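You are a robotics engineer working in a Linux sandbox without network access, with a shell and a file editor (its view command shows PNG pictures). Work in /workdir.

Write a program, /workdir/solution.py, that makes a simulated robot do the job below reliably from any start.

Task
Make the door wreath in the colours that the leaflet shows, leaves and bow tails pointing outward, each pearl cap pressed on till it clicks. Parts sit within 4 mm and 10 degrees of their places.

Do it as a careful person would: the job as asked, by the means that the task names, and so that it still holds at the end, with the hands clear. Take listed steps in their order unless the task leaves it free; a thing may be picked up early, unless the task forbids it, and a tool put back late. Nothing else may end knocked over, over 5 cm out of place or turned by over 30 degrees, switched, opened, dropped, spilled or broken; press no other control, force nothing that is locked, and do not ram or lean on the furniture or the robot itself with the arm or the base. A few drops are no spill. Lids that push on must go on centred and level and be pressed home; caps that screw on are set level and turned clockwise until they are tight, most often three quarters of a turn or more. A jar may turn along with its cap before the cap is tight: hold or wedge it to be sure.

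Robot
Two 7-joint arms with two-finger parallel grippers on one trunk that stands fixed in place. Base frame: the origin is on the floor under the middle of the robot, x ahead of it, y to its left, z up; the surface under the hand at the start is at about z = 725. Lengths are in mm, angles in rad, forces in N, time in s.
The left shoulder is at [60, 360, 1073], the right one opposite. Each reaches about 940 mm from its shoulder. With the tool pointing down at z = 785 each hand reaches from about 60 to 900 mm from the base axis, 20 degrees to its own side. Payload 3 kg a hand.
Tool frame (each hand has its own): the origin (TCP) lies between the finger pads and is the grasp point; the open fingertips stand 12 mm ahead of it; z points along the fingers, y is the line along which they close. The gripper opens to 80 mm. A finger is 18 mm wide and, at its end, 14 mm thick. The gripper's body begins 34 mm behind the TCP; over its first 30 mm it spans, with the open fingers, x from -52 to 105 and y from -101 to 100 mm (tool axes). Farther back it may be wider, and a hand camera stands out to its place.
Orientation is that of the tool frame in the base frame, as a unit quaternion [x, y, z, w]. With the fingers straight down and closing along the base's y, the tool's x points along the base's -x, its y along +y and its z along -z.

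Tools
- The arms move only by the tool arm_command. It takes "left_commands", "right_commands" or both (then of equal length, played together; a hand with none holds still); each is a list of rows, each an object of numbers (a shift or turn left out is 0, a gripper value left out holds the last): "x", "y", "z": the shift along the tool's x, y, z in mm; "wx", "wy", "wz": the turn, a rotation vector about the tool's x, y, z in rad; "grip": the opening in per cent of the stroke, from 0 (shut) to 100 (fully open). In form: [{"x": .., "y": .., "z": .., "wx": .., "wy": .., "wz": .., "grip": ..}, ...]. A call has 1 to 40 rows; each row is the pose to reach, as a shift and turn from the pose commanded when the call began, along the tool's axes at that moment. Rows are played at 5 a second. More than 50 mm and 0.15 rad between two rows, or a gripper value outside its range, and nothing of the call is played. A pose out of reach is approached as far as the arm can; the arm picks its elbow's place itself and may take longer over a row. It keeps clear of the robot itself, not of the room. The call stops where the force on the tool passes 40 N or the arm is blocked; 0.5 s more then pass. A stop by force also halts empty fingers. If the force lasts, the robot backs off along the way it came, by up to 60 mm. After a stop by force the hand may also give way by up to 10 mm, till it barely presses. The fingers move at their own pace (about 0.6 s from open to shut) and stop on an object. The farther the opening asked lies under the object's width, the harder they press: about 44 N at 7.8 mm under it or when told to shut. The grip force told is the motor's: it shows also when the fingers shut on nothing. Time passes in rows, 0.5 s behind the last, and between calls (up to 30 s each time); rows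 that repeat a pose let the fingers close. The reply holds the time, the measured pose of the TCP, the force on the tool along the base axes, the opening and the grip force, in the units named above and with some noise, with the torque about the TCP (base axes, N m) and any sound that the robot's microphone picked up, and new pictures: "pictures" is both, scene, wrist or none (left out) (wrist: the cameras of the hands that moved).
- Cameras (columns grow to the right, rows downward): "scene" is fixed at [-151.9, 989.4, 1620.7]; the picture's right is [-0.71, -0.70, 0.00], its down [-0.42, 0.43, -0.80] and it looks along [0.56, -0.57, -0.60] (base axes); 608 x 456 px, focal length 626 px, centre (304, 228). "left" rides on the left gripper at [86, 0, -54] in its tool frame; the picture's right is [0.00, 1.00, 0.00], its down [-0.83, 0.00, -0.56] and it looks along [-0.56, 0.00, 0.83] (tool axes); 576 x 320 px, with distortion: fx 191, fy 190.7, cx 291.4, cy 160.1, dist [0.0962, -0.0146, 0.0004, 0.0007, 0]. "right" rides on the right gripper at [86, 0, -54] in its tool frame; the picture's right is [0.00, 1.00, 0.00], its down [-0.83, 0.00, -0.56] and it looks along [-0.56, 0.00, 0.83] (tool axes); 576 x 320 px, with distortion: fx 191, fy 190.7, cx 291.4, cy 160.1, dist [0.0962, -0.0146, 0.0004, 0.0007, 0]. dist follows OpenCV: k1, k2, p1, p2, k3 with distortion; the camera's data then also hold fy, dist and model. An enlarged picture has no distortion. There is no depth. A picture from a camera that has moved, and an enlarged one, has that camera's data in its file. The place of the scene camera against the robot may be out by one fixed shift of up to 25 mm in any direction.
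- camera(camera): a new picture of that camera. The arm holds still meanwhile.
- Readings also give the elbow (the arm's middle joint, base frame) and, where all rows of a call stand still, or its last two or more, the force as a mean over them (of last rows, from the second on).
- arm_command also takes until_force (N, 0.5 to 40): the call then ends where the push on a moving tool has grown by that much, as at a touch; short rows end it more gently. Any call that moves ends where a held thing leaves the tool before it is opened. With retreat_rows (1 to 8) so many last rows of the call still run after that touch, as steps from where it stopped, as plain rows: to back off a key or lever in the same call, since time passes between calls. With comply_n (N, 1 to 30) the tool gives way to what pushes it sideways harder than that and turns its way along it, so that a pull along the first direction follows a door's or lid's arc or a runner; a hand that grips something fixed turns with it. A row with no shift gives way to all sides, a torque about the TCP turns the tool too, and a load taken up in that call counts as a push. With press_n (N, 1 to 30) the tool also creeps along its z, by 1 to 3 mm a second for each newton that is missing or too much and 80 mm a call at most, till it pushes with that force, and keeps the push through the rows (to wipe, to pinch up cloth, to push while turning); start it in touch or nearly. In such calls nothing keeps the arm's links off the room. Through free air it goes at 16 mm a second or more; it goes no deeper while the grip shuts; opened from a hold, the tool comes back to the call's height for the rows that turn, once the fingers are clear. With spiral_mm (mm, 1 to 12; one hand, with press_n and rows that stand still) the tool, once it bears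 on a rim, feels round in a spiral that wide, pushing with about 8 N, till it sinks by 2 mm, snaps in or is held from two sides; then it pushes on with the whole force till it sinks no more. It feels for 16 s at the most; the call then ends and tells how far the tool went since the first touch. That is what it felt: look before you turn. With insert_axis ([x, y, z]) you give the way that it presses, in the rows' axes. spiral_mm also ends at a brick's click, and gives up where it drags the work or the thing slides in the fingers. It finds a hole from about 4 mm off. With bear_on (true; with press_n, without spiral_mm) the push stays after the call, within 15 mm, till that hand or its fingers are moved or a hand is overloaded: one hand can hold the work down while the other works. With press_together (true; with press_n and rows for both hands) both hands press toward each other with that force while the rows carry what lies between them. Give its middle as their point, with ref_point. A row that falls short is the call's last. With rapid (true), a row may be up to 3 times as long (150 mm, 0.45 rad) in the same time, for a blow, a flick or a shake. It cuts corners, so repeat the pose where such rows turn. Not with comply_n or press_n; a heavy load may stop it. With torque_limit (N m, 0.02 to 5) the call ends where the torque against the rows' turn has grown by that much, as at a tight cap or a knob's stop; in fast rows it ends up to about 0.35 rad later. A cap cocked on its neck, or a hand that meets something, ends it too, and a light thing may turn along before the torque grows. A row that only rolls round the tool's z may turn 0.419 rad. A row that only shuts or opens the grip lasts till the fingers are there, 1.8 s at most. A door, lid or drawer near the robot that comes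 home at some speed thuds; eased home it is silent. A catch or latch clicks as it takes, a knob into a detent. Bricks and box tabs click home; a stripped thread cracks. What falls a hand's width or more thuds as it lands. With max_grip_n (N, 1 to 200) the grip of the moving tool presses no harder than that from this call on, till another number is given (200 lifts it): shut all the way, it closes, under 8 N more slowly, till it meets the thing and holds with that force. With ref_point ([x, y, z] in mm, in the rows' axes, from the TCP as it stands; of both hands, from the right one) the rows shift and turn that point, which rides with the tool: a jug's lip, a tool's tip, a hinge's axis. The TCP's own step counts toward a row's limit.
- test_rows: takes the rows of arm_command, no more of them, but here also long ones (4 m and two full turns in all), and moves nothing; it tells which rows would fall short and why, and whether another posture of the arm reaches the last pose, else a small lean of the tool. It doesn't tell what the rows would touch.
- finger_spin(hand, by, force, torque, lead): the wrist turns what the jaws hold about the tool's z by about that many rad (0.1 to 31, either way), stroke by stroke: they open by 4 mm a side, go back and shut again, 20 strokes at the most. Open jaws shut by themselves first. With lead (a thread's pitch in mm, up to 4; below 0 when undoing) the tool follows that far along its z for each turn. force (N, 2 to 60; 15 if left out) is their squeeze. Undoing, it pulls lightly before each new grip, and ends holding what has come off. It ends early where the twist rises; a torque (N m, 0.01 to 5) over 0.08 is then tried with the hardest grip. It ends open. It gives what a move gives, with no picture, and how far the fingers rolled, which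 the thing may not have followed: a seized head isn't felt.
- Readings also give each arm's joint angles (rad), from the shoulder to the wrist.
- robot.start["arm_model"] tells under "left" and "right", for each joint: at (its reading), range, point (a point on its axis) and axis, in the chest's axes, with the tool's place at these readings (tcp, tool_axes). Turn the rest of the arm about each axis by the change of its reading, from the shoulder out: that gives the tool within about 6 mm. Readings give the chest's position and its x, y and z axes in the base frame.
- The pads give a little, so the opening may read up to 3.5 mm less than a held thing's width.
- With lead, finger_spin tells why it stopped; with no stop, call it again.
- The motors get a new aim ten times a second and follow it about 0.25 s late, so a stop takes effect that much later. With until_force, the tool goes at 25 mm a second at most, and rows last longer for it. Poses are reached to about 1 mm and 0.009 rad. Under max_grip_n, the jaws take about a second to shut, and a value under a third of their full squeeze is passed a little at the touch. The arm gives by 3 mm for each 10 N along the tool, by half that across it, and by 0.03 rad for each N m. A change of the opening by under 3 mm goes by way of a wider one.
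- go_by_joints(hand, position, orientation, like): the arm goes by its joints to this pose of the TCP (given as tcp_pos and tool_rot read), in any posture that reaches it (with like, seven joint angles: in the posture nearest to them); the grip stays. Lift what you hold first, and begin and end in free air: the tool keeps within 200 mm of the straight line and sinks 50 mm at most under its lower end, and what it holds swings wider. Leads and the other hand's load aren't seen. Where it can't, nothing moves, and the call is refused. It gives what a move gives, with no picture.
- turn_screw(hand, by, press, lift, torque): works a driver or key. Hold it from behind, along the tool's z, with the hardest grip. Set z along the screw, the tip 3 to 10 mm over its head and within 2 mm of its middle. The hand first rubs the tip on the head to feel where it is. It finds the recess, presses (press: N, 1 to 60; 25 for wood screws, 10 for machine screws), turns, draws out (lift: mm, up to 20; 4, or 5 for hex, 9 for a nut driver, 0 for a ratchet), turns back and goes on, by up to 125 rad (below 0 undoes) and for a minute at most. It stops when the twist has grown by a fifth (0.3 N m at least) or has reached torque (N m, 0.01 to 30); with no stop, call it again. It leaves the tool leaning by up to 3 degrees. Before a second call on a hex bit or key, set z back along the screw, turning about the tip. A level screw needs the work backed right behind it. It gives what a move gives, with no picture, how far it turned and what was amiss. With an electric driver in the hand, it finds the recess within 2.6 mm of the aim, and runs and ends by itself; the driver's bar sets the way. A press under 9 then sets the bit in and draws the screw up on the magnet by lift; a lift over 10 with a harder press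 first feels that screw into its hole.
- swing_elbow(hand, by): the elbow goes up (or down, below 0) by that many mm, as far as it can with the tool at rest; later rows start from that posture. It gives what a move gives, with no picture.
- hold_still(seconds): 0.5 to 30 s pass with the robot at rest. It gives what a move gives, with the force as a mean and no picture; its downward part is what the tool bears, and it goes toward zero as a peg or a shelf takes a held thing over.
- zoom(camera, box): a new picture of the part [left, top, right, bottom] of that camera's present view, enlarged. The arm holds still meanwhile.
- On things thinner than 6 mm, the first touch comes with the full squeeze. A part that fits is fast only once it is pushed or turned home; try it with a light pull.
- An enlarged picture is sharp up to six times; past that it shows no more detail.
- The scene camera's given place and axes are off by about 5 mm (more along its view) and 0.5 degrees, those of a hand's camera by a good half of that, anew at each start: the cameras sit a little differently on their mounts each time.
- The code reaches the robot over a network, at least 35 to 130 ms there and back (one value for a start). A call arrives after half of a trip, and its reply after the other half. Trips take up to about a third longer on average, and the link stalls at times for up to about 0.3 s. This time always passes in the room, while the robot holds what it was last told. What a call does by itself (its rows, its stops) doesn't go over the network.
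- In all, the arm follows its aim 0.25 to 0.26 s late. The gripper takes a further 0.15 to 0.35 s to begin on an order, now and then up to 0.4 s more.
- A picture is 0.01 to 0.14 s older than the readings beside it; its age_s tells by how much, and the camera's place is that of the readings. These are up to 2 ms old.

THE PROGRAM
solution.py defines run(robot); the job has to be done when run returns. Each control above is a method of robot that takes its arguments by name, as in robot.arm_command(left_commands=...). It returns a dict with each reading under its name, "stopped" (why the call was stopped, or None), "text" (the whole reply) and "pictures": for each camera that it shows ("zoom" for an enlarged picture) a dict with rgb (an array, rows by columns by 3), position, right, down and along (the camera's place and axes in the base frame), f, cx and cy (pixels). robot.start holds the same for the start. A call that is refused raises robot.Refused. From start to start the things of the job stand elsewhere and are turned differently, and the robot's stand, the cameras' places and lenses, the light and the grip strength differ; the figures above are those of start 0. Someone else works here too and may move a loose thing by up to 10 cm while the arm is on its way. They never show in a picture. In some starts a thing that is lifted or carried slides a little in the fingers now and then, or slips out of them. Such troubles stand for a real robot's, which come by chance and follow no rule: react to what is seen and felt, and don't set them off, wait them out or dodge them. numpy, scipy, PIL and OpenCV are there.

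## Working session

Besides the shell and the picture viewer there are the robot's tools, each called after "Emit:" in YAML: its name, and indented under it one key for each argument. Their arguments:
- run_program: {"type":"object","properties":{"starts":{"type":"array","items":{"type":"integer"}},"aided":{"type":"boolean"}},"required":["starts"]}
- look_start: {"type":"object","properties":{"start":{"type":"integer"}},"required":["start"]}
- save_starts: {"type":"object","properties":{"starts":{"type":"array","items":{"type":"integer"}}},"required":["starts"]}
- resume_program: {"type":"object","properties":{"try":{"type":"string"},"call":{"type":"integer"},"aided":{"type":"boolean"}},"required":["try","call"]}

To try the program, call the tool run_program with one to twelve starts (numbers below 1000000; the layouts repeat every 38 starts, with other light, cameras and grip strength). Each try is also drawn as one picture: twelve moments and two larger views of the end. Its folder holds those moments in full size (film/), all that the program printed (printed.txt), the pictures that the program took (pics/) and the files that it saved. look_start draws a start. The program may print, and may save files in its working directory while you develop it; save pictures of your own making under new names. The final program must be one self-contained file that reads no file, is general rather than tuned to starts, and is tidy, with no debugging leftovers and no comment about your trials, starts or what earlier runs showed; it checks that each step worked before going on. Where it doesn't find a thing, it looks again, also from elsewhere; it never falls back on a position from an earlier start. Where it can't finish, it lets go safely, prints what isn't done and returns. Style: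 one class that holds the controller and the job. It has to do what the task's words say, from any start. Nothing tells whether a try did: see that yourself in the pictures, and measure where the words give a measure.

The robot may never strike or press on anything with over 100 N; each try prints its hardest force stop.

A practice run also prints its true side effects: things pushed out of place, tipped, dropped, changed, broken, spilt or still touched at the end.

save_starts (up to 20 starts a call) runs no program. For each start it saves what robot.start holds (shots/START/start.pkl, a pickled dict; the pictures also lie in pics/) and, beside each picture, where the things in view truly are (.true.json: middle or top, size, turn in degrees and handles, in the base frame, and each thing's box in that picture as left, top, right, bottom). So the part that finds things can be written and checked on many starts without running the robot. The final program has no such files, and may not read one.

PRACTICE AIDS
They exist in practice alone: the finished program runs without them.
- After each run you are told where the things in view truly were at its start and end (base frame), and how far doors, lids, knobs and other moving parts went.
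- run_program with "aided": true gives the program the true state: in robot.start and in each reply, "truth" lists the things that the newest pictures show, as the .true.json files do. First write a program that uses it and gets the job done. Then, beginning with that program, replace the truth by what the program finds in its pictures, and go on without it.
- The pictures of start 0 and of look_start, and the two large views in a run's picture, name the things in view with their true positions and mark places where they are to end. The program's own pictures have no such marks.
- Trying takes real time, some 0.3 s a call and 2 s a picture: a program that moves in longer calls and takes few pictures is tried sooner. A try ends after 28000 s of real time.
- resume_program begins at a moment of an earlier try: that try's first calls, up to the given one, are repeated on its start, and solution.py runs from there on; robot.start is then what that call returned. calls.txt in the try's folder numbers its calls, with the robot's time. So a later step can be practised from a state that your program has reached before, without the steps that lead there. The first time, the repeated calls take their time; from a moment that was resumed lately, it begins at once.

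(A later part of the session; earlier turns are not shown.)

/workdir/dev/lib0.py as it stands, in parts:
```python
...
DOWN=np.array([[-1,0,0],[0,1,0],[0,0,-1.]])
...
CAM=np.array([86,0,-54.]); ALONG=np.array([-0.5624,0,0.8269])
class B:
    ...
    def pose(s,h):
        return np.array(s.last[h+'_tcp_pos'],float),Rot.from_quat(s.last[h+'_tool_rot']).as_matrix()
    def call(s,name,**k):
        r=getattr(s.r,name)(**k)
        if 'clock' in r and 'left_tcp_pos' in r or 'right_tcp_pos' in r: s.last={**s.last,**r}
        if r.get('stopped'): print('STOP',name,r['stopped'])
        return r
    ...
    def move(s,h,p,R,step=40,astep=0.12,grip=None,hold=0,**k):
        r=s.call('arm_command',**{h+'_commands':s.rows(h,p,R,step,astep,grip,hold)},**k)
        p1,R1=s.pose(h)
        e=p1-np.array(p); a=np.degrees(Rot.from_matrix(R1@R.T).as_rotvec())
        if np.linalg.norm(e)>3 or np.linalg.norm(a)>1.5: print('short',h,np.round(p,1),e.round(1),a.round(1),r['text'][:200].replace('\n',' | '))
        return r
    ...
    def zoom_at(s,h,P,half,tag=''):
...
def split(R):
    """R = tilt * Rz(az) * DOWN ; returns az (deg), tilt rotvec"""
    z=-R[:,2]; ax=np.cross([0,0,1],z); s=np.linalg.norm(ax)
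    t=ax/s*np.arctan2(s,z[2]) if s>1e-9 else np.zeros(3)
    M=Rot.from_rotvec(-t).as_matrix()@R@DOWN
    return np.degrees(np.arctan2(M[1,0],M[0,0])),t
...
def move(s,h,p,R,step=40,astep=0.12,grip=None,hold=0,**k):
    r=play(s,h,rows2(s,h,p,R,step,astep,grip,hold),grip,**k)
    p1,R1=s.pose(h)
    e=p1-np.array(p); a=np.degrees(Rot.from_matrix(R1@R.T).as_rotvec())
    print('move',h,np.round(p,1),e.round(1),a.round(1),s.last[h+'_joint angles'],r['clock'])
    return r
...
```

View /workdir/dev/m1.png

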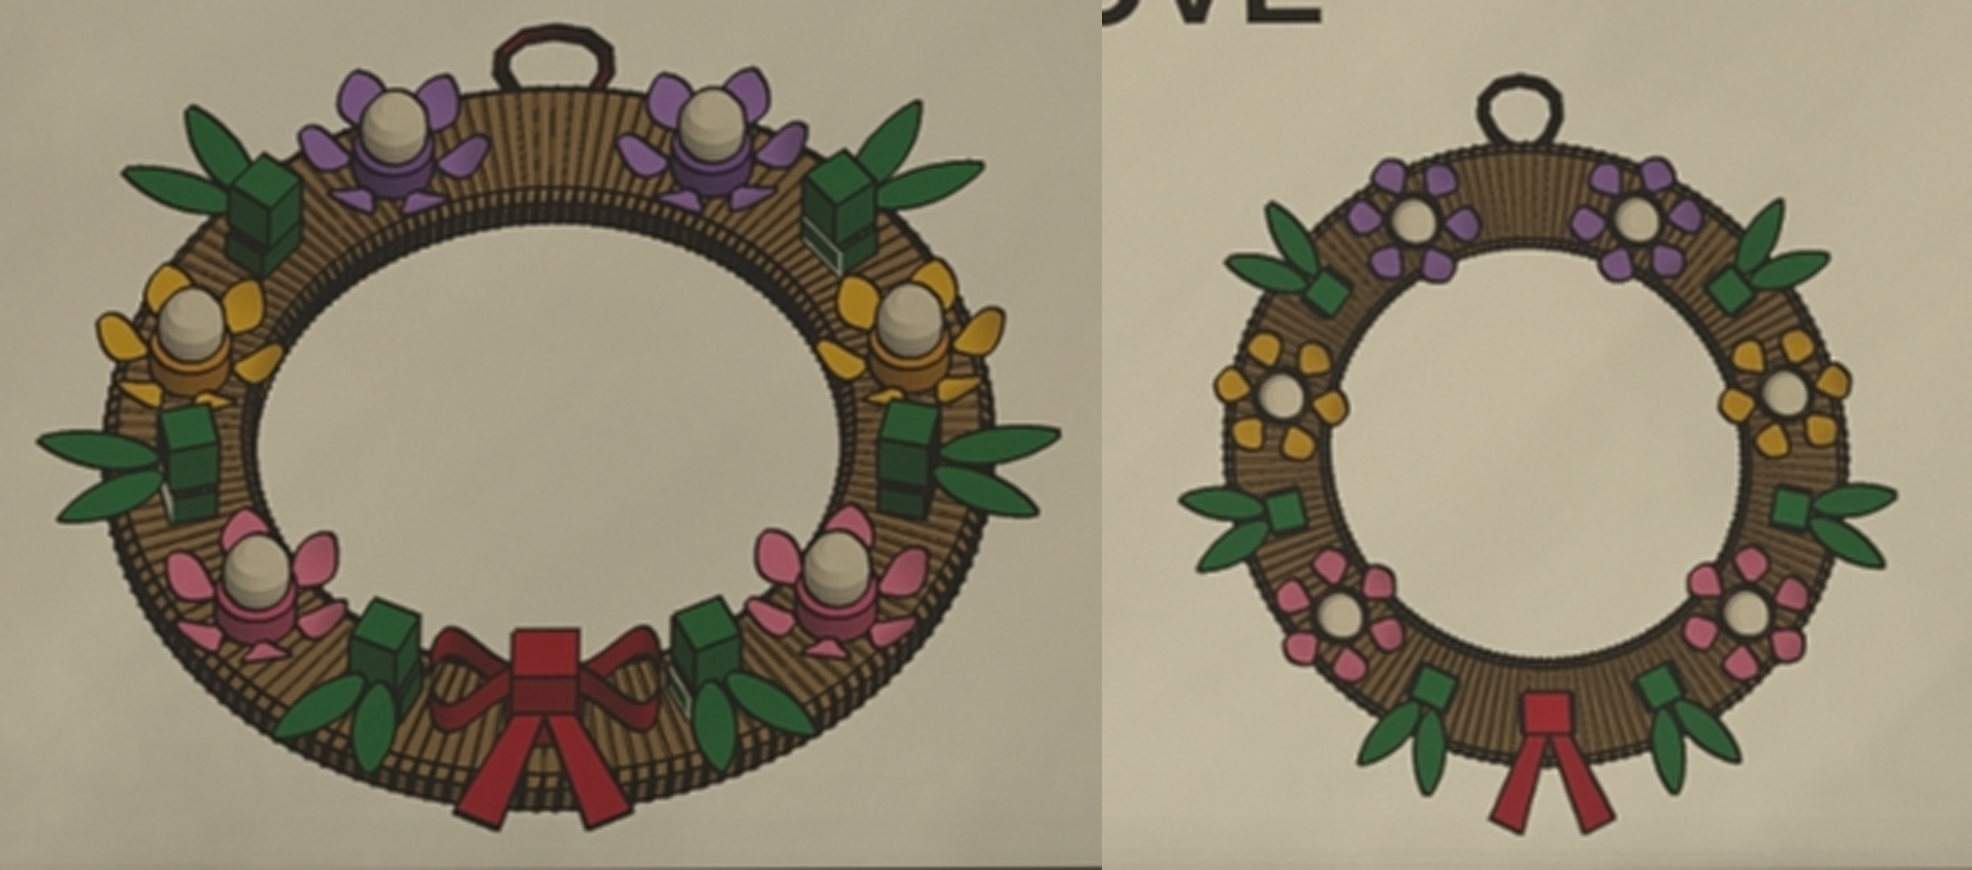

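```bash
cd /workdir; python3 - <<'E'
import pickle,numpy as np
from scipy.spatial.transform import Rotation as Rot
for s in (0,1,2,3,13,38):
    st=pickle.load(open(f'shots/{s}/start.pkl','rb'))
    for h in ('left','right'):
        R=Rot.from_quat(st[h+'_tool_rot']).as_matrix();p=np.array(st[h+'_tcp_pos']);c=st['pictures'][h]
        print(s,h,(R.T@(c['position']-p)).round(2),(R.T@c['along']).round(4),(R.T@c['right']).round(4),c['f'],c['fy'],c['cx'],c['cy'],c['dist'])
E
cat > dev/fit0.py <<'E'
import numpy as np, cv2, pickle
from scipy.spatial.transform import Rotation as Rot
from scipy.optimize import least_squares
def cam(pic,he=np.zeros(6)):
    R=np.array([pic['right'],pic['down'],pic['along']],float)
    R=Rot.from_matrix(R).as_matrix()
    C=np.array(pic['position'])+R.T@he[:3]
    return C,Rot.from_rotvec(he[3:6]).as_matrix()@R
def proj(pic,C,R,X):
    q=(X-C)@R.T
    return q[...,:2]/q[...,2:]*pic['f']+[pic['cx']-0.5,pic['cy']-0.5]
def box(x,y,z0,z1,cx=0,cy=0): return np.array([[cx+a*x/2,cy+b*y/2,c] for a in(-1,1) for b in(-1,1) for c in(z0,z1)],float)
def lathe(prof,n=24):
    a=np.arange(n)*2*np.pi/n
    return np.concatenate([np.c_[r*np.cos(a),r*np.sin(a),np.full(n,z)] for r,z in prof])
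def Rz(a): return Rot.from_euler('z',a,degrees=True).as_matrix()
def Rx(a): return Rot.from_euler('x',a,degrees=True).as_matrix()
def Ry(a): return Rot.from_euler('y',a,degrees=True).as_matrix()
def sd(polys,q):
    best=np.full(len(q),1e9)
    for uv in polys:
        h=uv[cv2.convexHull(uv.astype(np.float32),returnPoints=False)[:,0]]
        e=np.roll(h,-1,0)-h; n=np.c_[e[:,1],-e[:,0]]; n/=np.linalg.norm(n,axis=1)[:,None]+1e-12
        best=np.minimum(best,(q@n.T-(n*h).sum(1)).max(1))
    return best
def contour(score,thr=0,minarea=20,ext=True):
    """sub-pixel level crossings of the outlines"""
    s=cv2.GaussianBlur(score.astype(np.float32),(0,0),0.6)-thr
    cs,_=cv2.findContours((s>0).astype(np.uint8),cv2.RETR_EXTERNAL if ext else cv2.RETR_LIST,cv2.CHAIN_APPROX_NONE)
    gx=cv2.Sobel(s,cv2.CV_32F,1,0)/8;gy=cv2.Sobel(s,cv2.CV_32F,0,1)/8
    out=[]
    for c in cs:
        if cv2.contourArea(c)<minarea: continue
        c=c[:,0];k=(c[:,0]>1)&(c[:,1]>1)&(c[:,0]<s.shape[1]-2)&(c[:,1]<s.shape[0]-2);c=c[k]
        g=np.c_[gx[c[:,1],c[:,0]],gy[c[:,1],c[:,0]]];m=np.linalg.norm(g,axis=1)+1e-6
        out.append(c-g/m[:,None]*np.clip(s[c[:,1],c[:,0]]/m,0,1)[:,None])
    return out
def draw(pic,polys,pts=None,k=2):
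    im=cv2.resize(pic['rgb'],None,fx=k,fy=k,interpolation=cv2.INTER_CUBIC).copy()
    for uv in polys:
        h=cv2.convexHull(((uv+0.5)*k-0.5).astype(np.float32))
        cv2.polylines(im,[(h*16).round().astype(np.int32)],True,(255,255,0),1,cv2.LINE_AA,4)
    if pts is not None:
        for p in (pts+0.5)*k-0.5: im[int(round(p[1])),int(round(p[0]))]=(255,0,255)
    return im
def save(ims,cols,name='dev/m1.png'):
    ims=list(ims)
    while len(ims)%cols: ims.append(ims[0]*0)
    cv2.imwrite(name,np.vstack([np.hstack(ims[i:i+cols]) for i in range(0,len(ims),cols)])[:,:,::-1])
E
cat > dev/ringba.py <<'E'
import sys; sys.path.insert(0,'dev')
from fit0 import *
L=[l for l in pickle.load(open('runs/005_start13/log.pkl','rb')) if l['tag'].startswith('ring')]
names='x y yaw R aL1 aL2 aL3 aP1 aP2 aP3 z0 zs gx gy zr rx ry r1 z1 r2 z2 ch'.split()
x0=np.array([644.5,31,180,97,26,77,129,51,103,154,737,747,16,12,747,20,14,4,749,2.6,756,1])
def model(x):
    d=dict(zip(names,x));out={'g':[],'r':[],'w':[]}
    def put(k,V,a): out[k].append((V+[d['R'],0,0])@Rz(a+d['yaw']).T+[d['x'],d['y'],0])
    put('r',box(d['ry'],d['rx'],d['z0'],d['zr']),0)
    for s in(-1,1):
        for i in '123':
            put('g',box(d['gy'],d['gx'],d['z0'],d['zs']),s*d['aL'+i])
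            put('w',lathe([(d['r1'],d['z0']),(d['r1'],d['z1']-0.5),(d['r1']-0.5,d['z1'])],16),s*d['aP'+i])
            put('w',lathe([(d['r2'],d['z0']),(d['r2'],d['z2']-d['ch']),(d['r2']-d['ch'],d['z2'])],16),s*d['aP'+i])
    return out
def scores(rgb):
    r,g,b=rgb.astype(float).transpose(2,0,1)
    return {'g':(g-r)/(g+r+10)-0.1,'r':(r-g)/(r+g+10)-0.33,'w':(b+5)/(r+5)-0.68}
obs=[]
for l in L:
    S=scores(l['pic']['rgb']);obs.append({k:contour(S[k],0,15) for k in S})
def res(x,sel):
    M=model(x[:len(names)]);out=[]
    for l,o in zip(L,sel):
        he=x[len(names):][:6] if l['h']=='left' else x[len(names):][6:]
        C,R=cam(l['pic'],he*[1,1,1,.01,.01,.01])
        for k,q in o.items():
            if len(q): out.append(sd([proj(l['pic'],C,R,V) for V in M[k]],q))
    return np.concatenate(out)
def select(x,tol):
    M=model(x[:len(names)]);sel=[]
    for l,o in zip(L,obs):
        he=x[len(names):][:6] if l['h']=='left' else x[len(names):][6:]
        C,R=cam(l['pic'],he*[1,1,1,.01,.01,.01]);s={}
        for k,cs in o.items():
            P=[proj(l['pic'],C,R,V) for V in M[k]]
            cs=[c[::2] for c in cs if len(c) and np.abs(sd(P,c)).max()<tol*l['pic']['f']/300]
            s[k]=np.concatenate(cs) if cs else np.zeros((0,2))
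        sel.append(s)
    return sel
x=np.r_[x0,np.zeros(12)]
for tol in (9,4,2):
    sel=select(x,tol)
    r=least_squares(res,x,args=(sel,),loss='soft_l1',f_scale=0.5,max_nfev=12,diff_step=None,x_scale=1.0);x=r.x
    print(len(r.fun),np.median(abs(r.fun)),r.fun.std())
print({k:round(float(v),2) for k,v in zip(names,x)});print(x[len(names):].round(2).reshape(2,6))
np.save('dev/he13.npy',x[len(names):].reshape(2,6)*[1,1,1,.01,.01,.01])
M=model(x[:len(names)]);ims=[]
for i in (1,9,11,14):
    l=L[i];C,R=cam(l['pic'],np.load('dev/he13.npy')[int(l['h']=='right')])
    ims.append(draw(l['pic'],[proj(l['pic'],C,R,V) for k in M for V in M[k]],np.concatenate(list(sel[i].values())),k=2)[:,100:1050])
save(ims,2)
E
time python3 dev/ringba.py
```

```text
0 left [ 85.2  -0.1 -54.7] [-5.624e-01 -2.000e-04  8.269e-01] [-2.e-04  1.e+00  1.e-04] 191.0 190.7 291.4 160.1 [ 0.0962 -0.0146  0.0004  0.0007  0.    ]
0 right [ 85.7  -1.4 -54. ] [-5.627e-01  2.000e-04  8.266e-01] [-1.e-04  1.e+00 -2.e-04] 191.0 190.7 291.4 160.1 [ 0.0962 -0.0146  0.0004  0.0007  0.    ]
1 left [ 86.8  -1.2 -54.8] [-0.5636  0.0012  0.8261] [0.0022 1.     0.    ] 191.0 190.7 291.4 160.1 [ 0.0962 -0.0146  0.0004  0.0007  0.    ]
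1 right [ 87.7   0.6 -54.2] [-0.5636  0.0012  0.8261] [ 1.7e-03  1.0e+00 -3.0e-04] 191.0 190.7 291.4 160.1 [ 0.0962 -0.0146  0.0004  0.0007  0.    ]
2 left [ 86.7   0.5 -54.7] [-5.625e-01  3.000e-04  8.268e-01] [-1.e-04  1.e+00 -5.e-04] 191.0 190.7 291.4 160.1 [ 0.0962 -0.0146  0.0004  0.0007  0.    ]
2 right [ 85.1   0.4 -54.2] [-5.624e-01  2.000e-04  8.268e-01] [-2.e-04  1.e+00 -4.e-04] 191.0 190.7 291.4 160.1 [ 0.0962 -0.0146  0.0004  0.0007  0.    ]
3 left [ 87.1   -0.33 -54.7 ] [-5.613e-01 -8.000e-04  8.276e-01] [-1.6e-03  1.0e+00 -1.0e-04] 191.0 190.7 291.4 160.1 [ 0.0962 -0.0146  0.0004  0.0007  0.    ]
3 right [ 86.    0.7 -53.2] [-5.611e-01 -1.000e-04  8.278e-01] [2.e-04 1.e+00 2.e-04] 191.0 190.7 291.4 160.1 [ 0.0962 -0.0146  0.0004  0.0007  0.    ]
13 left [ 87.    0.2 -54.8] [-0.5614 -0.0009  0.8276] [2.0e-04 1.0e+00 1.3e-03] 191.0 190.7 291.4 160.1 [ 0.0962 -0.0146  0.0004  0.0007  0.    ]
13 right [ 85.9   1.3 -54.2] [-0.5617 -0.001   0.8274] [0.     1.     0.0012] 191.0 190.7 291.4 160.1 [ 0.0962 -0.0146  0.0004  0.0007  0.    ]
38 left [ 86.4  -0.7 -54.7] [-5.613e-01  7.000e-04  8.275e-01] [ 2.e-04  1.e+00 -7.e-04] 191.0 190.7 291.4 160.1 [ 0.0962 -0.0146  0.0004  0.0007  0.    ]
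38 right [ 87.3   0.3 -54.1] [-5.610e-01  6.000e-04  8.278e-01] [ 3.e-04  1.e+00 -5.e-04] 191.0 190.7 291.4 160.1 [ 0.0962 -0.0146  0.0004  0.0007  0.    ]
8657 0.5440784550642093 1.2032077653240743
8555 0.5405768030994125 0.840133763605001
8471 0.5301419461888486 0.7944096867493643
{'x': 643.45, 'y': 31.51, 'yaw': 180.22, 'R': 100.03, 'aL1': 25.71, 'aL2': 77.22, 'aL3': 128.58, 'aP1': 51.44, 'aP2': 102.86, 'aP3': 154.32, 'z0': 739.65, 'zs': 750.75, 'gx': 16.34, 'gy': 12.52, 'zr': 750.38, 'rx': 20.91, 'ry': 14.79, 'r1': 4.33, 'z1': 750.5, 'r2': 3.06, 'z2': 757.22, 'ch': 0.5}
[[ 0.14  0.48 -2.74 -0.09 -1.13  0.44]
 [ 0.53  2.43 -3.37 -0.07 -0.41  0.69]]
real	0m47.070s
user	0m49.271s
sys	0m0.416s
```

View /workdir/dev/m1.png

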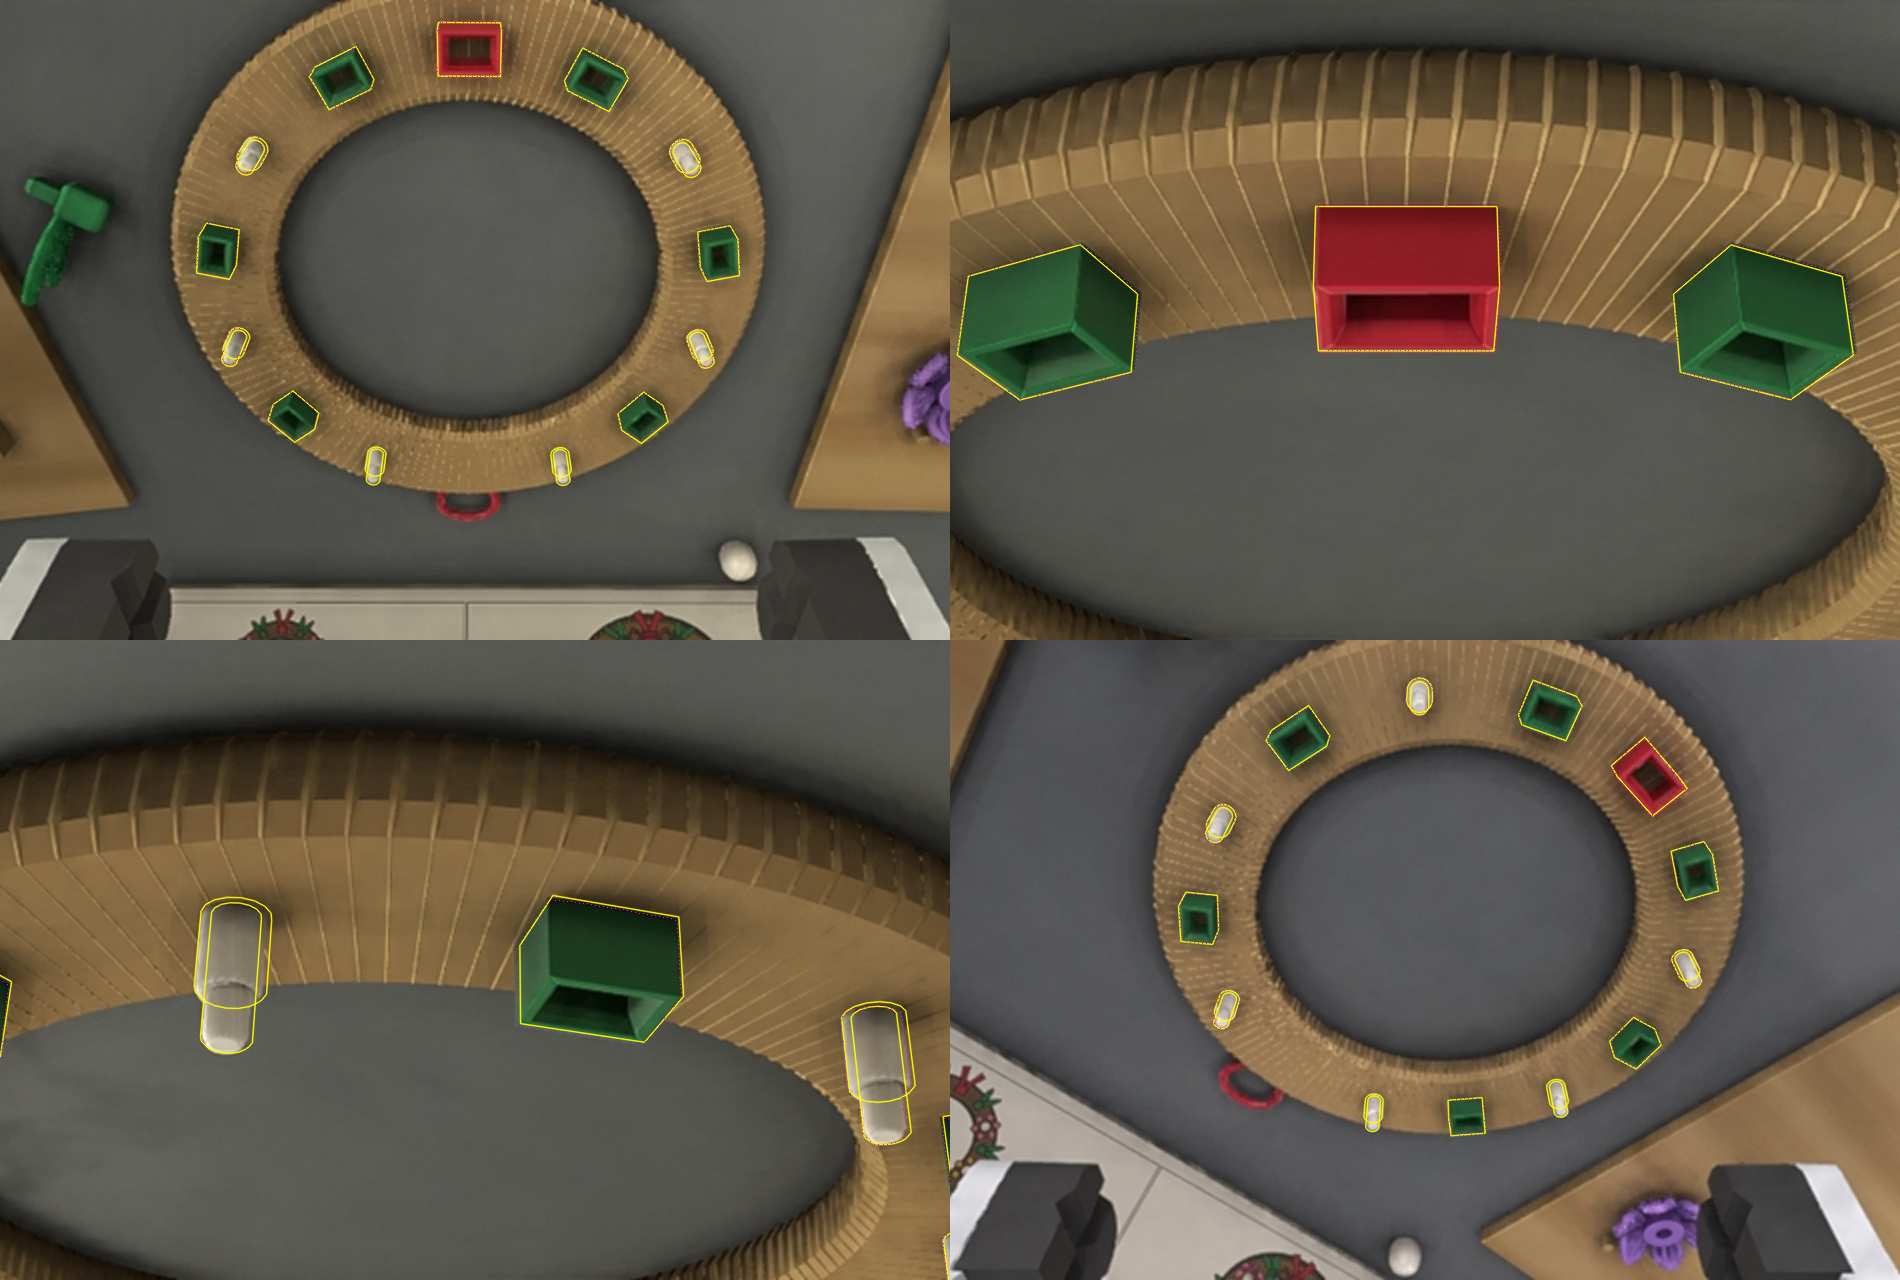

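```bash
cd /workdir; cat dev/lib0.py - > solution.py <<'E'
def run(robot):
    b=B(robot); np.set_printoptions(suppress=True,precision=2,linewidth=200)
    h='left'
    def show(tag,p=None):
        q,R=b.pose(h)
        print(tag,q if p is None else (q-p),np.degrees(Rot.from_matrix(R@DOWN).as_rotvec()),b.last[h+'_contact_force'],b.last['clock'])
    P=np.array([600,100,830.])
    b.move(h,P,DOWN); show('arrive',P)
    for i in range(3):
        b.call('hold_still',seconds=0.5); show('hold',P)
    for ax in 'xyz':
        for d in (0.3,0.3,0.3,0.3,-0.3,-0.3,-0.3,-0.3,-0.3,-0.3,1,1,-2):
            p,_=b.pose(h)
            b.call('arm_command',left_commands=[{ax:d}]); show(f'step {ax} {d}',p)
    for d in (10,10,10,-10,-10,-10):
        p,_=b.pose(h)
        b.call('arm_command',left_commands=[{'z':d/2},{'z':d}]); show(f'step z {d}',p)
    C=np.array([644,31,740.])
    for h,sg in (('left',1),('right',-1)):
        o='right' if h=='left' else 'left'
        b.move(o,(450,-sg*400,1000),DOWN)
        for az,el,d,off in ((0,70,260,(0,0)),(0,56,280,(-40,0)),(-45,56,280,(0,40)),(-90,56,280,(0,0)),(-135,65,280,(-30,0)),(-170,70,280,(0,0)),(-90,56,230,(0,50)),(45,56,280,(0,0)),(80,70,280,(0,0)),(0,56,230,(0,-50))):
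            R=Rz(sg*az)@Ry(-(55.78-el))@DOWN
            p=C+np.r_[off,0]-d*(R@ALONG)-R@CAM
            b.move(h,p,R,hold=1); b.call('hold_still',seconds=1)
            z=b.zoom_at(h,C,120,'ring'); b.log[-1]['q']=b.last[h+'_joint angles']
            p,R=b.pose(h)
            print('   cam-tcp base',z['position']-p-R@[86.3,0,-54.4], np.degrees(Rot.from_matrix(np.array([z['right'],z['down'],z['along']]).T@np.array([[0,1,0],[-0.8269,0,-0.5624],ALONG])@R.T).as_rotvec()))
    b.save()
E
```

```text
(no output)
```

Emit:
run_program:
  starts: [13]

```text
start 13: the program ran to its end; ended at 130 s after 111 calls; force stops 0; side effects: none; picture: runs/006_start13/film.png
truly, at the start (base frame, mm): wreath ring middle [658.0, 31.0, 741.0], turned -90.0 degrees; pink blossom middle [778.0, 373.0, 741.0], turned -165.0 degrees; leaf sprig middle [444.0, -95.0, 733.0], turned 33.0 degrees; yellow blossom middle [691.0, 351.0, 741.0], turned 7.0 degrees; leaf sprig middle [767.0, -439.0, 740.0], turned 32.0 degrees; purple blossom middle [693.0, 251.0, 741.0], turned -178.0 degrees; leaf sprig middle [632.0, -259.0, 748.0], turned -90.0 degrees; purple blossom middle [368.0, 416.0, 733.0], turned -64.0 degrees; leaf sprig middle [620.0, -132.0, 740.0], turned 150.0 degrees; yellow blossom middle [460.0, 473.0, 733.0], turned -109.0 degrees; leaf sprig middle [647.0, -373.0, 741.0], turned 128.0 degrees; pink blossom middle [395.0, 123.0, 733.0], turned -74.0 degrees; leaf sprig middle [818.0, -291.0, 740.0], turned 84.0 degrees; ribbon bow middle [576.0, -268.0, 748.0], turned -77.0 degrees; pearl cap middle [364.0, 211.0, 734.0], turned 52.0 degrees; pearl cap middle [676.0, 439.0, 742.0], turned 73.0 degrees
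truly, at the end (base frame, mm): wreath ring middle [658.0, 31.0, 741.0], turned -90.0 degrees; pink blossom middle [778.0, 373.0, 741.0], turned -165.0 degrees; leaf sprig middle [444.0, -95.0, 733.0], turned 33.0 degrees; yellow blossom middle [691.0, 351.0, 741.0], turned 7.0 degrees; leaf sprig middle [767.0, -439.0, 740.0], turned 32.0 degrees; purple blossom middle [693.0, 251.0, 741.0], turned -178.0 degrees; leaf sprig middle [632.0, -259.0, 748.0], turned -90.0 degrees; purple blossom middle [368.0, 416.0, 733.0], turned -64.0 degrees; leaf sprig middle [620.0, -132.0, 740.0], turned 150.0 degrees; yellow blossom middle [460.0, 473.0, 733.0], turned -109.0 degrees; leaf sprig middle [647.0, -373.0, 741.0], turned 128.0 degrees; pink blossom middle [395.0, 123.0, 733.0], turned -74.0 degrees; leaf sprig middle [818.0, -291.0, 740.0], turned 84.0 degrees; ribbon bow middle [576.0, -268.0, 748.0], turned -77.0 degrees; pearl cap middle [364.0, 211.0, 734.0], turned 52.0 degrees; pearl cap middle [676.0, 439.0, 742.0], turned 73.0 degrees
 0.52, 0.318, 1.902, -0.232, 0.756, -1.033] 66.6
   cam-tcp base [-0.68  0.05  0.46] [ 0.02  0.03 -0.05]
move left [593.9 -19.1 917.8] [0.9 0.5 1.1] [-0.1 -0.  -0.2] [0.637, 0.492, -0.024, 1.787, 0.023, 0.864, 1.382] 72.9
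   cam-tcp base [-0.75  0.1   0.45] [-0.06  0.13 -0.06]
move left [639.5   5.7 929.6] [-0.4 -0.7 -0.5] [0.3 0.1 0. ] [0.534, 0.515, -0.03, 1.742, 0.337, 0.834, 1.684] 76.9
   cam-tcp base [-0.67  0.38  0.2 ] [-0.02  0.1  -0.08]
move left [601.2 -19.  876.4] [-0.9 -0.3  0. ] [-0.2 -0.1  0.1] [0.518, 0.574, 0.103, 1.775, -0.073, 0.796, 0.658] 82.0
   cam-tcp base [-0.72  0.23  0.15] [-0.01 -0.02 -0.08]
move left [ 450  400 1000] [ 1.6  0.5 -1.4] [-0.1 -0.1 -0.1] [0.079, -0.375, -0.185, 2.662, -0.087, 0.85, -0.038] 86.6
move right [625.2  31.  910.9] [2.2 0.6 0.2] [-0.3 -0.1  0.2] [0.4, 0.747, 0.236, 1.367, -0.03, 1.251, 0.6] 89.8
   cam-tcp base [ 0.27  1.2  -0.07] [-0.04  0.1  -0.08]
move right [533.2  31.  917.8] [-1.7 -0.3  0.6] [ 0.3  0.1 -0.3] [0.471, 0.387, 0.23, 1.969, -0.108, 0.799, 0.766] 92.7
   cam-tcp base [ 0.36  0.91 -0.09] [-0.1   0.08  0.04]
move right [593.9  20.9 917.8] [ 2.3  0.4 -0.2] [-0.5 -0.2  0. ] [0.337, 0.527, 0.319, 1.765, -0.215, 0.89, -0.035] 96.5
   cam-tcp base [ 0.5   1.16 -0.25] [-0.    0.08 -0.07]
move right [644.  -39.8 917.8] [-2.6  1.3  0.9] [ 0.2  0.2 -0. ] [0.127, 0.564, 0.431, 1.735, -0.283, 0.909, -0.894] 100.2
   cam-tcp base [ 0.31  1.18 -0.28] [-0.1   0.03  0.06]
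move right [643.8   1.2 926.7] [ 1.3 -1.4 -0.4] [ 0.1 -0.1  0.2] [0.175, 0.618, 0.487, 1.649, -0.534, 0.963, -1.464] 104.2
   cam-tcp base [ 0.29  1.2  -0.27] [-0.15  0.06  0.01]
move right [669.3  26.5 929.6] [0.4 1.  1. ] [-0.3  0.3 -0.1] [0.148, 0.681, 0.548, 1.595, -0.679, 0.873, -1.976] 107.9
   cam-tcp base [0.01 1.1  0.06] [-0.03  0.04 -0.04]
move right [644.   38.2 876.4] [-0.3 -2.1 -1.9] [ 0.1 -0.3  0.3] [0.286, 0.747, 0.386, 1.543, -0.335, 0.915, -0.791] 113.2
   cam-tcp base [-0.08  1.25 -0.24] [-0.1  0.1 -0.1]
move right [593.9  81.1 917.8] [0.6 1.  0.8] [-0.  -0.1 -0. ] [0.693, 0.602, -0.003, 1.602, 0.007, 0.935, 1.473] 119.6
   cam-tcp base [ 0.23  0.89 -0.13] [-0.01  0.03  0.01]
move right [639.5  56.3 929.6] [0.1 0.1 0.1] [-0.1  0.3 -0.1] [0.588, 0.609, -0.009, 1.59, 0.307, 0.871, 1.791] 123.6
   cam-tcp base [ 0.04  0.9  -0.13] [-0.05  0.02 -0.1 ]
move right [601.2 -19.  876.4] [-1.1 -0.1  0.1] [ 0.3 -0.3 -0. ] [0.461, 0.518, 0.108, 1.874, -0.073, 0.75, 0.609] 128.7
   cam-tcp base [ 0.2   1.33 -0.1 ] [-0.12  0.03 -0.08]
```

```bash
cd /workdir; cut -c1-130 runs/006_start13/printed.txt
```

```text
move left [600. 100. 830.] [-0.3 -1.   0.4] [0.1 0.  0.1] [0.328, 0.517, 0.122, 2.028, -0.108, 0.604, 0.525] 2.2
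arrive [-0.3 -1.   0.4] [0.11 0.   0.11] [-0.5, -0.1, -0.8] 2.2
hold [-0.3 -0.5  0.3] [0. 0. 0.] [0.3, -0.3, -0.7] 3.2
hold [-0.3 -0.5  0.3] [0. 0. 0.] [0.0, 0.1, 0.0] 4.3
hold [-0.3 -0.5  0.3] [0. 0. 0.] [0.1, 0.0, -0.6] 5.3
step x 0.3 [0. 0. 0.] [0. 0. 0.] [-1.0, -0.2, 0.5] 6.1
step x 0.3 [0.7 0.8 0.2] [0.   0.   0.11] [0.5, 0.2, -0.6] 6.8
step x 0.3 [-0.1  0.  -0.1] [0. 0. 0.] [0.1, -0.8, -0.3] 7.6
step x 0.3 [0. 0. 0.] [0. 0. 0.] [-0.1, -0.1, -0.3] 8.3
step x -0.3 [-0.6 -0.6 -0.1] [0. 0. 0.] [-0.2, 1.2, -0.4] 9.1
step x -0.3 [0.1 0.  0.1] [0. 0. 0.] [-0.3, -0.9, -0.6] 9.8
step x -0.3 [ 0.   0.  -0.1] [0. 0. 0.] [-0.1, 0.3, 0.1] 10.6
step x -0.3 [0. 0. 0.] [0. 0. 0.] [0.1, -0.2, 0.3] 11.3
step x -0.3 [0. 0. 0.] [0. 0. 0.] [0.4, -0.3, -0.2] 12.1
step x -0.3 [ 1.5 -0.1  0.2] [0.   0.   0.11] [0.1, 0.6, 0.0] 12.9
step x 1 [-1.7 -0.1 -0.4] [0. 0. 0.] [-0.1, 0.3, 0.2] 13.6
step x 1 [-1.4 -0.2 -0.2] [0. 0. 0.] [0.0, 0.4, -0.4] 14.4
step x -2 [ 2.6 -0.5  1.5] [0. 0. 0.] [0.2, 0.1, 1.1] 15.1
step y 0.3 [ 0.7  1.  -1. ] [0.   0.   0.11] [-0.4, 0.6, -0.1] 15.9
step y 0.3 [-0.9  0.7  0. ] [0.   0.   0.11] [0.8, -0.5, 0.8] 16.6
step y 0.3 [ 0.1 -0.1  0. ] [0. 0. 0.] [0.1, 0.5, 0.2] 17.4
step y 0.3 [-0.3  1.5 -0.3] [0.   0.   0.11] [0.1, 0.9, -0.7] 18.1
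step y -0.3 [ 0.1 -1.4 -0.5] [0. 0. 0.] [0.3, 0.2, 1.6] 18.9
step y -0.3 [ 0.1 -0.2  0.8] [0. 0. 0.] [-0.5, 0.5, -0.9] 19.7
step y -0.3 [ 0.1  0.1 -0.1] [0. 0. 0.] [-0.2, -0.3, 0.2] 20.4
step y -0.3 [-0.9 -0.8 -0.1] [0. 0. 0.] [0.3, 0.1, 0.0] 21.2
step y -0.3 [0.1 0.  0. ] [0. 0. 0.] [0.8, 0.4, -0.5] 21.9
step y -0.3 [0. 0. 0.] [0. 0. 0.] [0.0, -1.0, -0.3] 22.7
step y 1 [0.8 0.7 0.2] [0. 0. 0.] [0.0, -0.6, -0.9] 23.4
step y 1 [-0.1  0.  -0.1] [0. 0. 0.] [0.1, -0.3, 0.2] 24.2
step y -2 [ 0.1 -1.3  1.1] [0. 0. 0.] [-0.7, -0.3, 0.1] 24.9
step z 0.3 [ 0.1 -0.2 -0.9] [0. 0. 0.] [-0.5, -0.1, 0.5] 25.7
step z 0.3 [-0.1  0.   0. ] [0. 0. 0.] [0.3, 0.3, 0.1] 26.5
step z 0.3 [0.1 0.  0. ] [0. 0. 0.] [0.1, 0.0, 0.7] 27.2
step z 0.3 [-0.2  0.1 -1.2] [0. 0. 0.] [-0.4, 0.8, 0.6] 28.0
step z -0.3 [0.1 0.  0.1] [0. 0. 0.] [0.3, -0.1, -0.6] 28.7
step z -0.3 [-0.1  0.   0. ] [0. 0. 0.] [0.9, -0.7, -0.3] 29.5
step z -0.3 [0.1 0.  0. ] [0. 0. 0.] [-0.5, -0.2, 0.9] 30.2
step z -0.3 [0.  0.1 1.2] [0. 0. 0.] [0.6, 1.2, 0.2] 31.0
step z -0.3 [ 0.8  0.6 -0.1] [0.   0.   0.11] [-0.1, -0.3, 0.7] 31.8
step z -0.3 [-0.7 -0.6 -0.1] [0. 0. 0.] [0.1, 0.3, 0.9] 32.5
step z 1 [0.1 0.1 0.1] [0. 0. 0.] [-1.4, -0.9, -0.3] 33.3
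step z 1 [ 0.  -0.4 -2.3] [0. 0. 0.] [0.2, 0.1, -0.2] 34.0
step z -2 [-0.2  0.   2. ] [0. 0. 0.] [0.1, 0.4, -0.1] 34.8
step z 10 [-0.6 -0.5 -9.6] [0. 0. 0.] [-0.3, 0.0, -0.1] 35.7
step z 10 [ 0.   0.2 -9.1] [0. 0. 0.] [0.2, 1.0, -0.5] 36.7
step z 10 [ -0.7   0.6 -10.9] [0. 0. 0.] [-0.1, -0.4, 0.9] 37.6
step z -10 [ 1.   0.6 10.8] [0. 0. 0.] [-0.1, 0.3, -0.4] 38.6
step z -10 [ 0.3 -0.3  8.5] [0.   0.   0.11] [0.0, -1.0, -0.8] 39.6
step z -10 [ 0.3 -0.3 10.2] [0.   0.   0.11] [-1.3, 0.5, 0.1] 40.5
move right [ 450 -400 1000] [-1.7 -0.5 -0.6] [ 0.1 -0.2  0.1] [-0.035, -0.384, -0.07, 2.672, -0.033, 0.848, -0.08] 41.9
move left [625.2  31.  910.9] [-2.3 -1.2  0.6] [0.2 0.  0.1] [0.34, 0.621, 0.195, 1.567, 0.005, 1.18, 0.511] 43.2
   cam-tcp base [-0.35  0.49  0.33] [-0.09  0.01 -0.06]
move left [533.2  31.  917.8] [1.4 2.4 0.2] [-0.3  0.  -0.1] [0.408, 0.293, 0.197, 2.114, -0.073, 0.744, 0.649] 46.2
   cam-tcp base [-0.43  0.01  0.28] [-0.07  0.06 -0.07]
move left [593.9 121.1 917.8] [ 0.2 -1.8 -0. ] [-0.   0.2 -0.3] [0.187, 0.321, 0.244, 2.073, -0.112, 0.763, -0.291] 49.9
   cam-tcp base [-0.73  0.57  0.22] [-0.11  0.09 -0.07]
move left [644.  101.8 917.8] [ 0.4 -0.2 -0.1] [-0.1 -0.   0.2] [0.101, 0.475, 0.346, 1.855, -0.211, 0.85, -1.018] 53.7
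   cam-tcp base [-0.96  0.25  0.46] [-0.05  0.06 -0.05]
move left [643.8  60.8 926.7] [-0.8  0.9 -0.6] [-0.  -0.1 -0.1] [0.133, 0.501, 0.412, 1.813, -0.464, 0.867, -1.557] 57.6
   cam-tcp base [-0.55 -0.09  0.18] [ 0.02  0.05 -0.01]
move left [669.3  35.5 929.6] [-0.6 -0.2 -0.1] [ 0.4 -0.2 -0.2] [0.089, 0.559, 0.478, 1.773, -0.613, 0.752, -2.059] 61.4
   cam-tcp base [-0.98  0.04  0.32] [-0.04 -0.02 -0.01]
move left [644.  123.8 876.4] [ 0.1  0.1 -0.3] [-0.1 -0.   0.1] [0.086, 0.52, 0.318, 1.902, -0.232, 0.756, -1.033] 66.6
   cam-tcp base [-0.68  0.05  0.46] [ 0.02  0.03 -0.05]
move left [593.9 -19.1 917.8] [0.9 0.5 1.1] [-0.1 -0.  -0.2] [0.637, 0.492, -0.024, 1.787, 0.023, 0.864, 1.382] 72.9
   cam-tcp base [-0.75  0.1   0.45] [-0.06  0.13 -0.06]
move left [639.5   5.7 929.6] [-0.4 -0.7 -0.5] [0.3 0.1 0. ] [0.534, 0.515, -0.03, 1.742, 0.337, 0.834, 1.684] 76.9
   cam-tcp base [-0.67  0.38  0.2 ] [-0.02  0.1  -0.08]
move left [601.2 -19.  876.4] [-0.9 -0.3  0. ] [-0.2 -0.1  0.1] [0.518, 0.574, 0.103, 1.775, -0.073, 0.796, 0.658] 82.0
   cam-tcp base [-0.72  0.23  0.15] [-0.01 -0.02 -0.08]
move left [ 450  400 1000] [ 1.6  0.5 -1.4] [-0.1 -0.1 -0.1] [0.079, -0.375, -0.185, 2.662, -0.087, 0.85, -0.038] 86.6
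move right [625.2  31.  910.9] [2.2 0.6 0.2] [-0.3 -0.1  0.2] [0.4, 0.747, 0.236, 1.367, -0.03, 1.251, 0.6] 89.8
   cam-tcp base [ 0.27  1.2  -0.07] [-0.04  0.1  -0.08]
move right [533.2  31.  917.8] [-1.7 -0.3  0.6] [ 0.3  0.1 -0.3] [0.471, 0.387, 0.23, 1.969, -0.108, 0.799, 0.766] 92.7
   cam-tcp base [ 0.36  0.91 -0.09] [-0.1   0.08  0.04]
move right [593.9  20.9 917.8] [ 2.3  0.4 -0.2] [-0.5 -0.2  0. ] [0.337, 0.527, 0.319, 1.765, -0.215, 0.89, -0.035] 96.5
   cam-tcp base [ 0.5   1.16 -0.25] [-0.    0.08 -0.07]
move right [644.  -39.8 917.8] [-2.6  1.3  0.9] [ 0.2  0.2 -0. ] [0.127, 0.564, 0.431, 1.735, -0.283, 0.909, -0.894] 100.2
   cam-tcp base [ 0.31  1.18 -0.28] [-0.1   0.03  0.06]
move right [643.8   1.2 926.7] [ 1.3 -1.4 -0.4] [ 0.1 -0.1  0.2] [0.175, 0.618, 0.487, 1.649, -0.534, 0.963, -1.464] 104.2
   cam-tcp base [ 0.29  1.2  -0.27] [-0.15  0.06  0.01]
move right [669.3  26.5 929.6] [0.4 1.  1. ] [-0.3  0.3 -0.1] [0.148, 0.681, 0.548, 1.595, -0.679, 0.873, -1.976] 107.9
   cam-tcp base [0.01 1.1  0.06] [-0.03  0.04 -0.04]
move right [644.   38.2 876.4] [-0.3 -2.1 -1.9] [ 0.1 -0.3  0.3] [0.286, 0.747, 0.386, 1.543, -0.335, 0.915, -0.791] 113.2
   cam-tcp base [-0.08  1.25 -0.24] [-0.1  0.1 -0.1]
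move right [593.9  81.1 917.8] [0.6 1.  0.8] [-0.  -0.1 -0. ] [0.693, 0.602, -0.003, 1.602, 0.007, 0.935, 1.473] 119.6
   cam-tcp base [ 0.23  0.89 -0.13] [-0.01  0.03  0.01]
move right [639.5  56.3 929.6] [0.1 0.1 0.1] [-0.1  0.3 -0.1] [0.588, 0.609, -0.009, 1.59, 0.307, 0.871, 1.791] 123.6
   cam-tcp base [ 0.04  0.9  -0.13] [-0.05  0.02 -0.1 ]
move right [601.2 -19.  876.4] [-1.1 -0.1  0.1] [ 0.3 -0.3 -0. ] [0.461, 0.518, 0.108, 1.874, -0.073, 0.75, 0.609] 128.7
   cam-tcp base [ 0.2   1.33 -0.1 ] [-0.12  0.03 -0.08]
```

```bash
cd /workdir; sed -e "s#runs/005_start13#runs/006_start13#" -e "s/x0=np.array.*/x0=np.array([643.5,31.5,180.2,100,25.7,77.1,128.6,51.4,102.9,154.3,739,750,16.3,12.5,750,21,15,4.3,750,3,757,.5])/" -e "s/for tol in (9,4,2)/for tol in (8,3)/" dev/ringba.py > dev/ringba2.py; cat >> dev/ringba2.py <<'E'
# residual shift per view
M=model(x[:len(names)])
for l,o in zip(L,sel):
    C,R=cam(l['pic'],np.load('dev/he13.npy')[int(l['h']=='right')])
    P={k:[proj(l['pic'],C,R,V) for V in M[k]] for k in M}
    def f(d): return np.concatenate([sd(P[k],(q-[288,160])@np.array([[1+d[2]/100,d[3]/100],[-d[3]/100,1+d[2]/100]])+[288,160]+d[:2])-d[4+j] for j,(k,q) in enumerate(o.items()) if len(q)])
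    r=least_squares(f,np.zeros(7),loss='soft_l1',f_scale=.5)
    print(l['h'],r.x.round(2),np.median(abs(r.fun)).round(2),l['pic']['f'])
E
python3 dev/ringba2.py
```

```text
7374 0.4848508030414749 0.7019450589594224
7374 0.48380341193773546 0.7020372470885584
{'x': 643.49, 'y': 31.56, 'yaw': 179.95, 'R': 99.76, 'aL1': 25.7, 'aL2': 77.11, 'aL3': 128.59, 'aP1': 51.36, 'aP2': 102.79, 'aP3': 154.29, 'z0': 740.03, 'zs': 750.53, 'gx': 16.28, 'gy': 12.54, 'zr': 749.85, 'rx': 21.16, 'ry': 14.94, 'r1': 4.42, 'z1': 749.78, 'r2': 3.05, 'z2': 757.36, 'ch': 1.0}
[[ 1.49  0.27 -1.92 -0.06 -0.67  0.19]
 [ 1.77  0.75 -2.32  0.46 -0.01  0.23]]
left [ 0.12  0.09  0.1  -0.04  0.08  0.17 -0.29] 0.19 354.6
left [ 0.52  0.44 -0.05  0.01  0.05  0.22 -0.23] 0.17 408.6
left [ 0.41  0.19 -0.13  0.   -0.06 -0.2  -0.3 ] 0.18 399.6
left [ 0.35 -0.64  0.05 -0.11 -0.08 -0.5  -0.44] 0.21 378.9
left [-0.58 -1.24  0.21 -0.02 -0.12 -0.29 -0.4 ] 0.21 367.6
left [-1.1  -0.96  0.12 -0.08 -0.15 -0.08 -0.46] 0.19 378.5
left [ 0.36 -0.52  0.21 -0.   -0.17 -0.01 -0.47] 0.19 352.1
left [-0.33  0.95 -0.11 -0.06  0.1   0.05 -0.3 ] 0.18 379.4
left [-0.97  0.51  0.04 -0.07  0.08 -0.25 -0.31] 0.21 378.9
left [ 0.37  0.49  0.21 -0.08  0.16  0.25 -0.28] 0.27 315.8
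right [-0.64 -0.37 -0.03 -0.04  0.04 -0.27  0.28] 0.19 351.3
right [-0.28 -0.18 -0.08  0.01 -0.02  0.18  0.39] 0.19 411.9
right [ 0.03 -0.57  0.15 -0.01  0.16  0.16  0.25] 0.24 358.2
right [ 0.82 -0.16 -0.04  0.12  0.09 -0.1   0.19] 0.23 378.9
right [ 0.78  0.34 -0.05 -0.01 -0.04 -0.09  0.17] 0.21 368.4
right [ 0.92  0.22 -0.27 -0.04 -0.19 -0.09  0.17] 0.17 380.1
right [ 0.62  0.04  0.09  0.05  0.07 -0.07  0.03] 0.19 278.5
right [-0.7   0.21 -0.16 -0.02 -0.12 -0.38  0.25] 0.2 379.9
right [-0.63  0.47 -0.3  -0.04 -0.11 -0.24  0.21] 0.19 379.0
right [-0.47 -0.08  0.06 -0.    0.17  0.47  0.25] 0.22 315.8
```

```bash
cd /workdir; cat > dev/ringba3.py <<'E'
import sys; sys.path.insert(0,'dev')
from fit0 import *
np.set_printoptions(suppress=True,linewidth=200)
src=open('dev/ringba.py').read()
exec(src[src.index('names='):src.index('obs=[]')])
LL=[l for l in pickle.load(open(sys.argv[1],'rb')) if l['tag'].startswith('ring')]
x0=np.array([643.5,31.5,180,100,360/14,1080/14,1800/14,720/14,1440/14,2160/14,739,750,16.3,12.5,750,21,15,4.2,750,3,756.5,.8])
free=[0,1,2]
for h in ('left','right'):
  for mode in ('cam','tcp'):
    L=[dict(l) for l in LL if l['h']==h]
    if mode=='tcp':
        for l in L: l['pic']=dict(l['pic'],position=l['p']+l['R']@[86.3,0,-54.4])
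    obs=[]
    for l in L:
        S=scores(l['pic']['rgb']);obs.append({k:contour(S[k],0,15) for k in S})
    def mod(x):
        y=x0.copy();y[:3]=x[:3];y[[10,11,14,18,20]]+=x[3];return model(y)
    def res(x,sel):
        M=mod(x);out=[]
        for l,o in zip(L,sel):
            C,R=cam(l['pic'],x[4:10]*[1,1,1,.01,.01,.01])
            for j,(k,q) in enumerate(o.items()):
                if len(q): out.append(sd([proj(l['pic'],C,R,V) for V in M[k]],q)-x[10+j])
        return np.concatenate(out)
    x=np.r_[x0[:3],np.zeros(10)]
    M=mod(x);sel=[]
    for l,o in zip(L,obs):
        C,R=cam(l['pic']);s={}
        for k,cs in o.items():
            P=[proj(l['pic'],C,R,V) for V in M[k]]
            cs=[c[::2] for c in cs if len(c) and np.abs(sd(P,c)).max()<8*l['pic']['f']/300]
            s[k]=np.concatenate(cs) if cs else np.zeros((0,2))
        sel.append(s)
    r=least_squares(res,x,args=(sel,),loss='soft_l1',f_scale=0.5,max_nfev=15);x=r.x
    print(h,mode,x.round(2),np.median(abs(r.fun)).round(3))
    M=mod(x);o2=[]
    for l,o in zip(L,sel):
        C,R=cam(l['pic'],x[4:10]*[1,1,1,.01,.01,.01])
        P={k:[proj(l['pic'],C,R,V) for V in M[k]] for k in M}
        def f(d): return np.concatenate([sd(P[k],q+d[:2])-x[10+j] for j,(k,q) in enumerate(o.items()) if len(q)])
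        o2.append(least_squares(f,np.zeros(2),loss='soft_l1',f_scale=.5).x)
    print(np.array(o2).T.round(2))
    if mode=='cam': np.save(f'dev/he13{h}.npy',x[4:10]*[1,1,1,.01,.01,.01])
E
python3 dev/ringba3.py runs/006_start13/log.pkl
```

```text
left cam [643.05  31.03 180.16  -0.58   0.3   -0.67  -1.58   0.03  -0.97   0.5   -0.08  -0.24  -0.17] 0.242
[[-0.12  0.03 -0.13  0.22 -0.08 -0.06  0.16  0.03 -0.09  0.1 ]
 [-0.11 -0.23  0.11  0.02  0.01  0.06 -0.1   0.11  0.06  0.09]]
left tcp [643.71  30.87 180.07   0.34   0.55  -0.07  -2.61   0.05  -0.9    0.36  -0.08  -0.22  -0.17] 0.251
[[ 0.25 -0.19  0.21 -0.3   0.17 -0.05  0.13 -0.02 -0.1  -0.02]
 [-0.01  0.12 -0.28  0.05 -0.14  0.17  0.24  0.09 -0.03 -0.16]]
right cam [643.92  31.99 180.07   0.13   1.58   1.63  -2.22   0.1   -0.12   0.42  -0.04  -0.23   0.44] 0.237
[[-0.16  0.08  0.07  0.02 -0.11  0.08  0.07  0.06 -0.03 -0.13]
 [ 0.1   0.02 -0.17  0.11  0.14 -0.23  0.16 -0.08  0.04 -0.03]]
right tcp [643.73  30.89 179.98   0.24   2.12   1.6   -2.18   0.15   0.09   0.34  -0.04  -0.2    0.44] 0.249
[[ 0.04 -0.   -0.16 -0.09 -0.24  0.22  0.26 -0.01 -0.16  0.2 ]
 [ 0.06  0.08  0.04 -0.04 -0.06 -0.12  0.2  -0.02  0.07 -0.25]]
```

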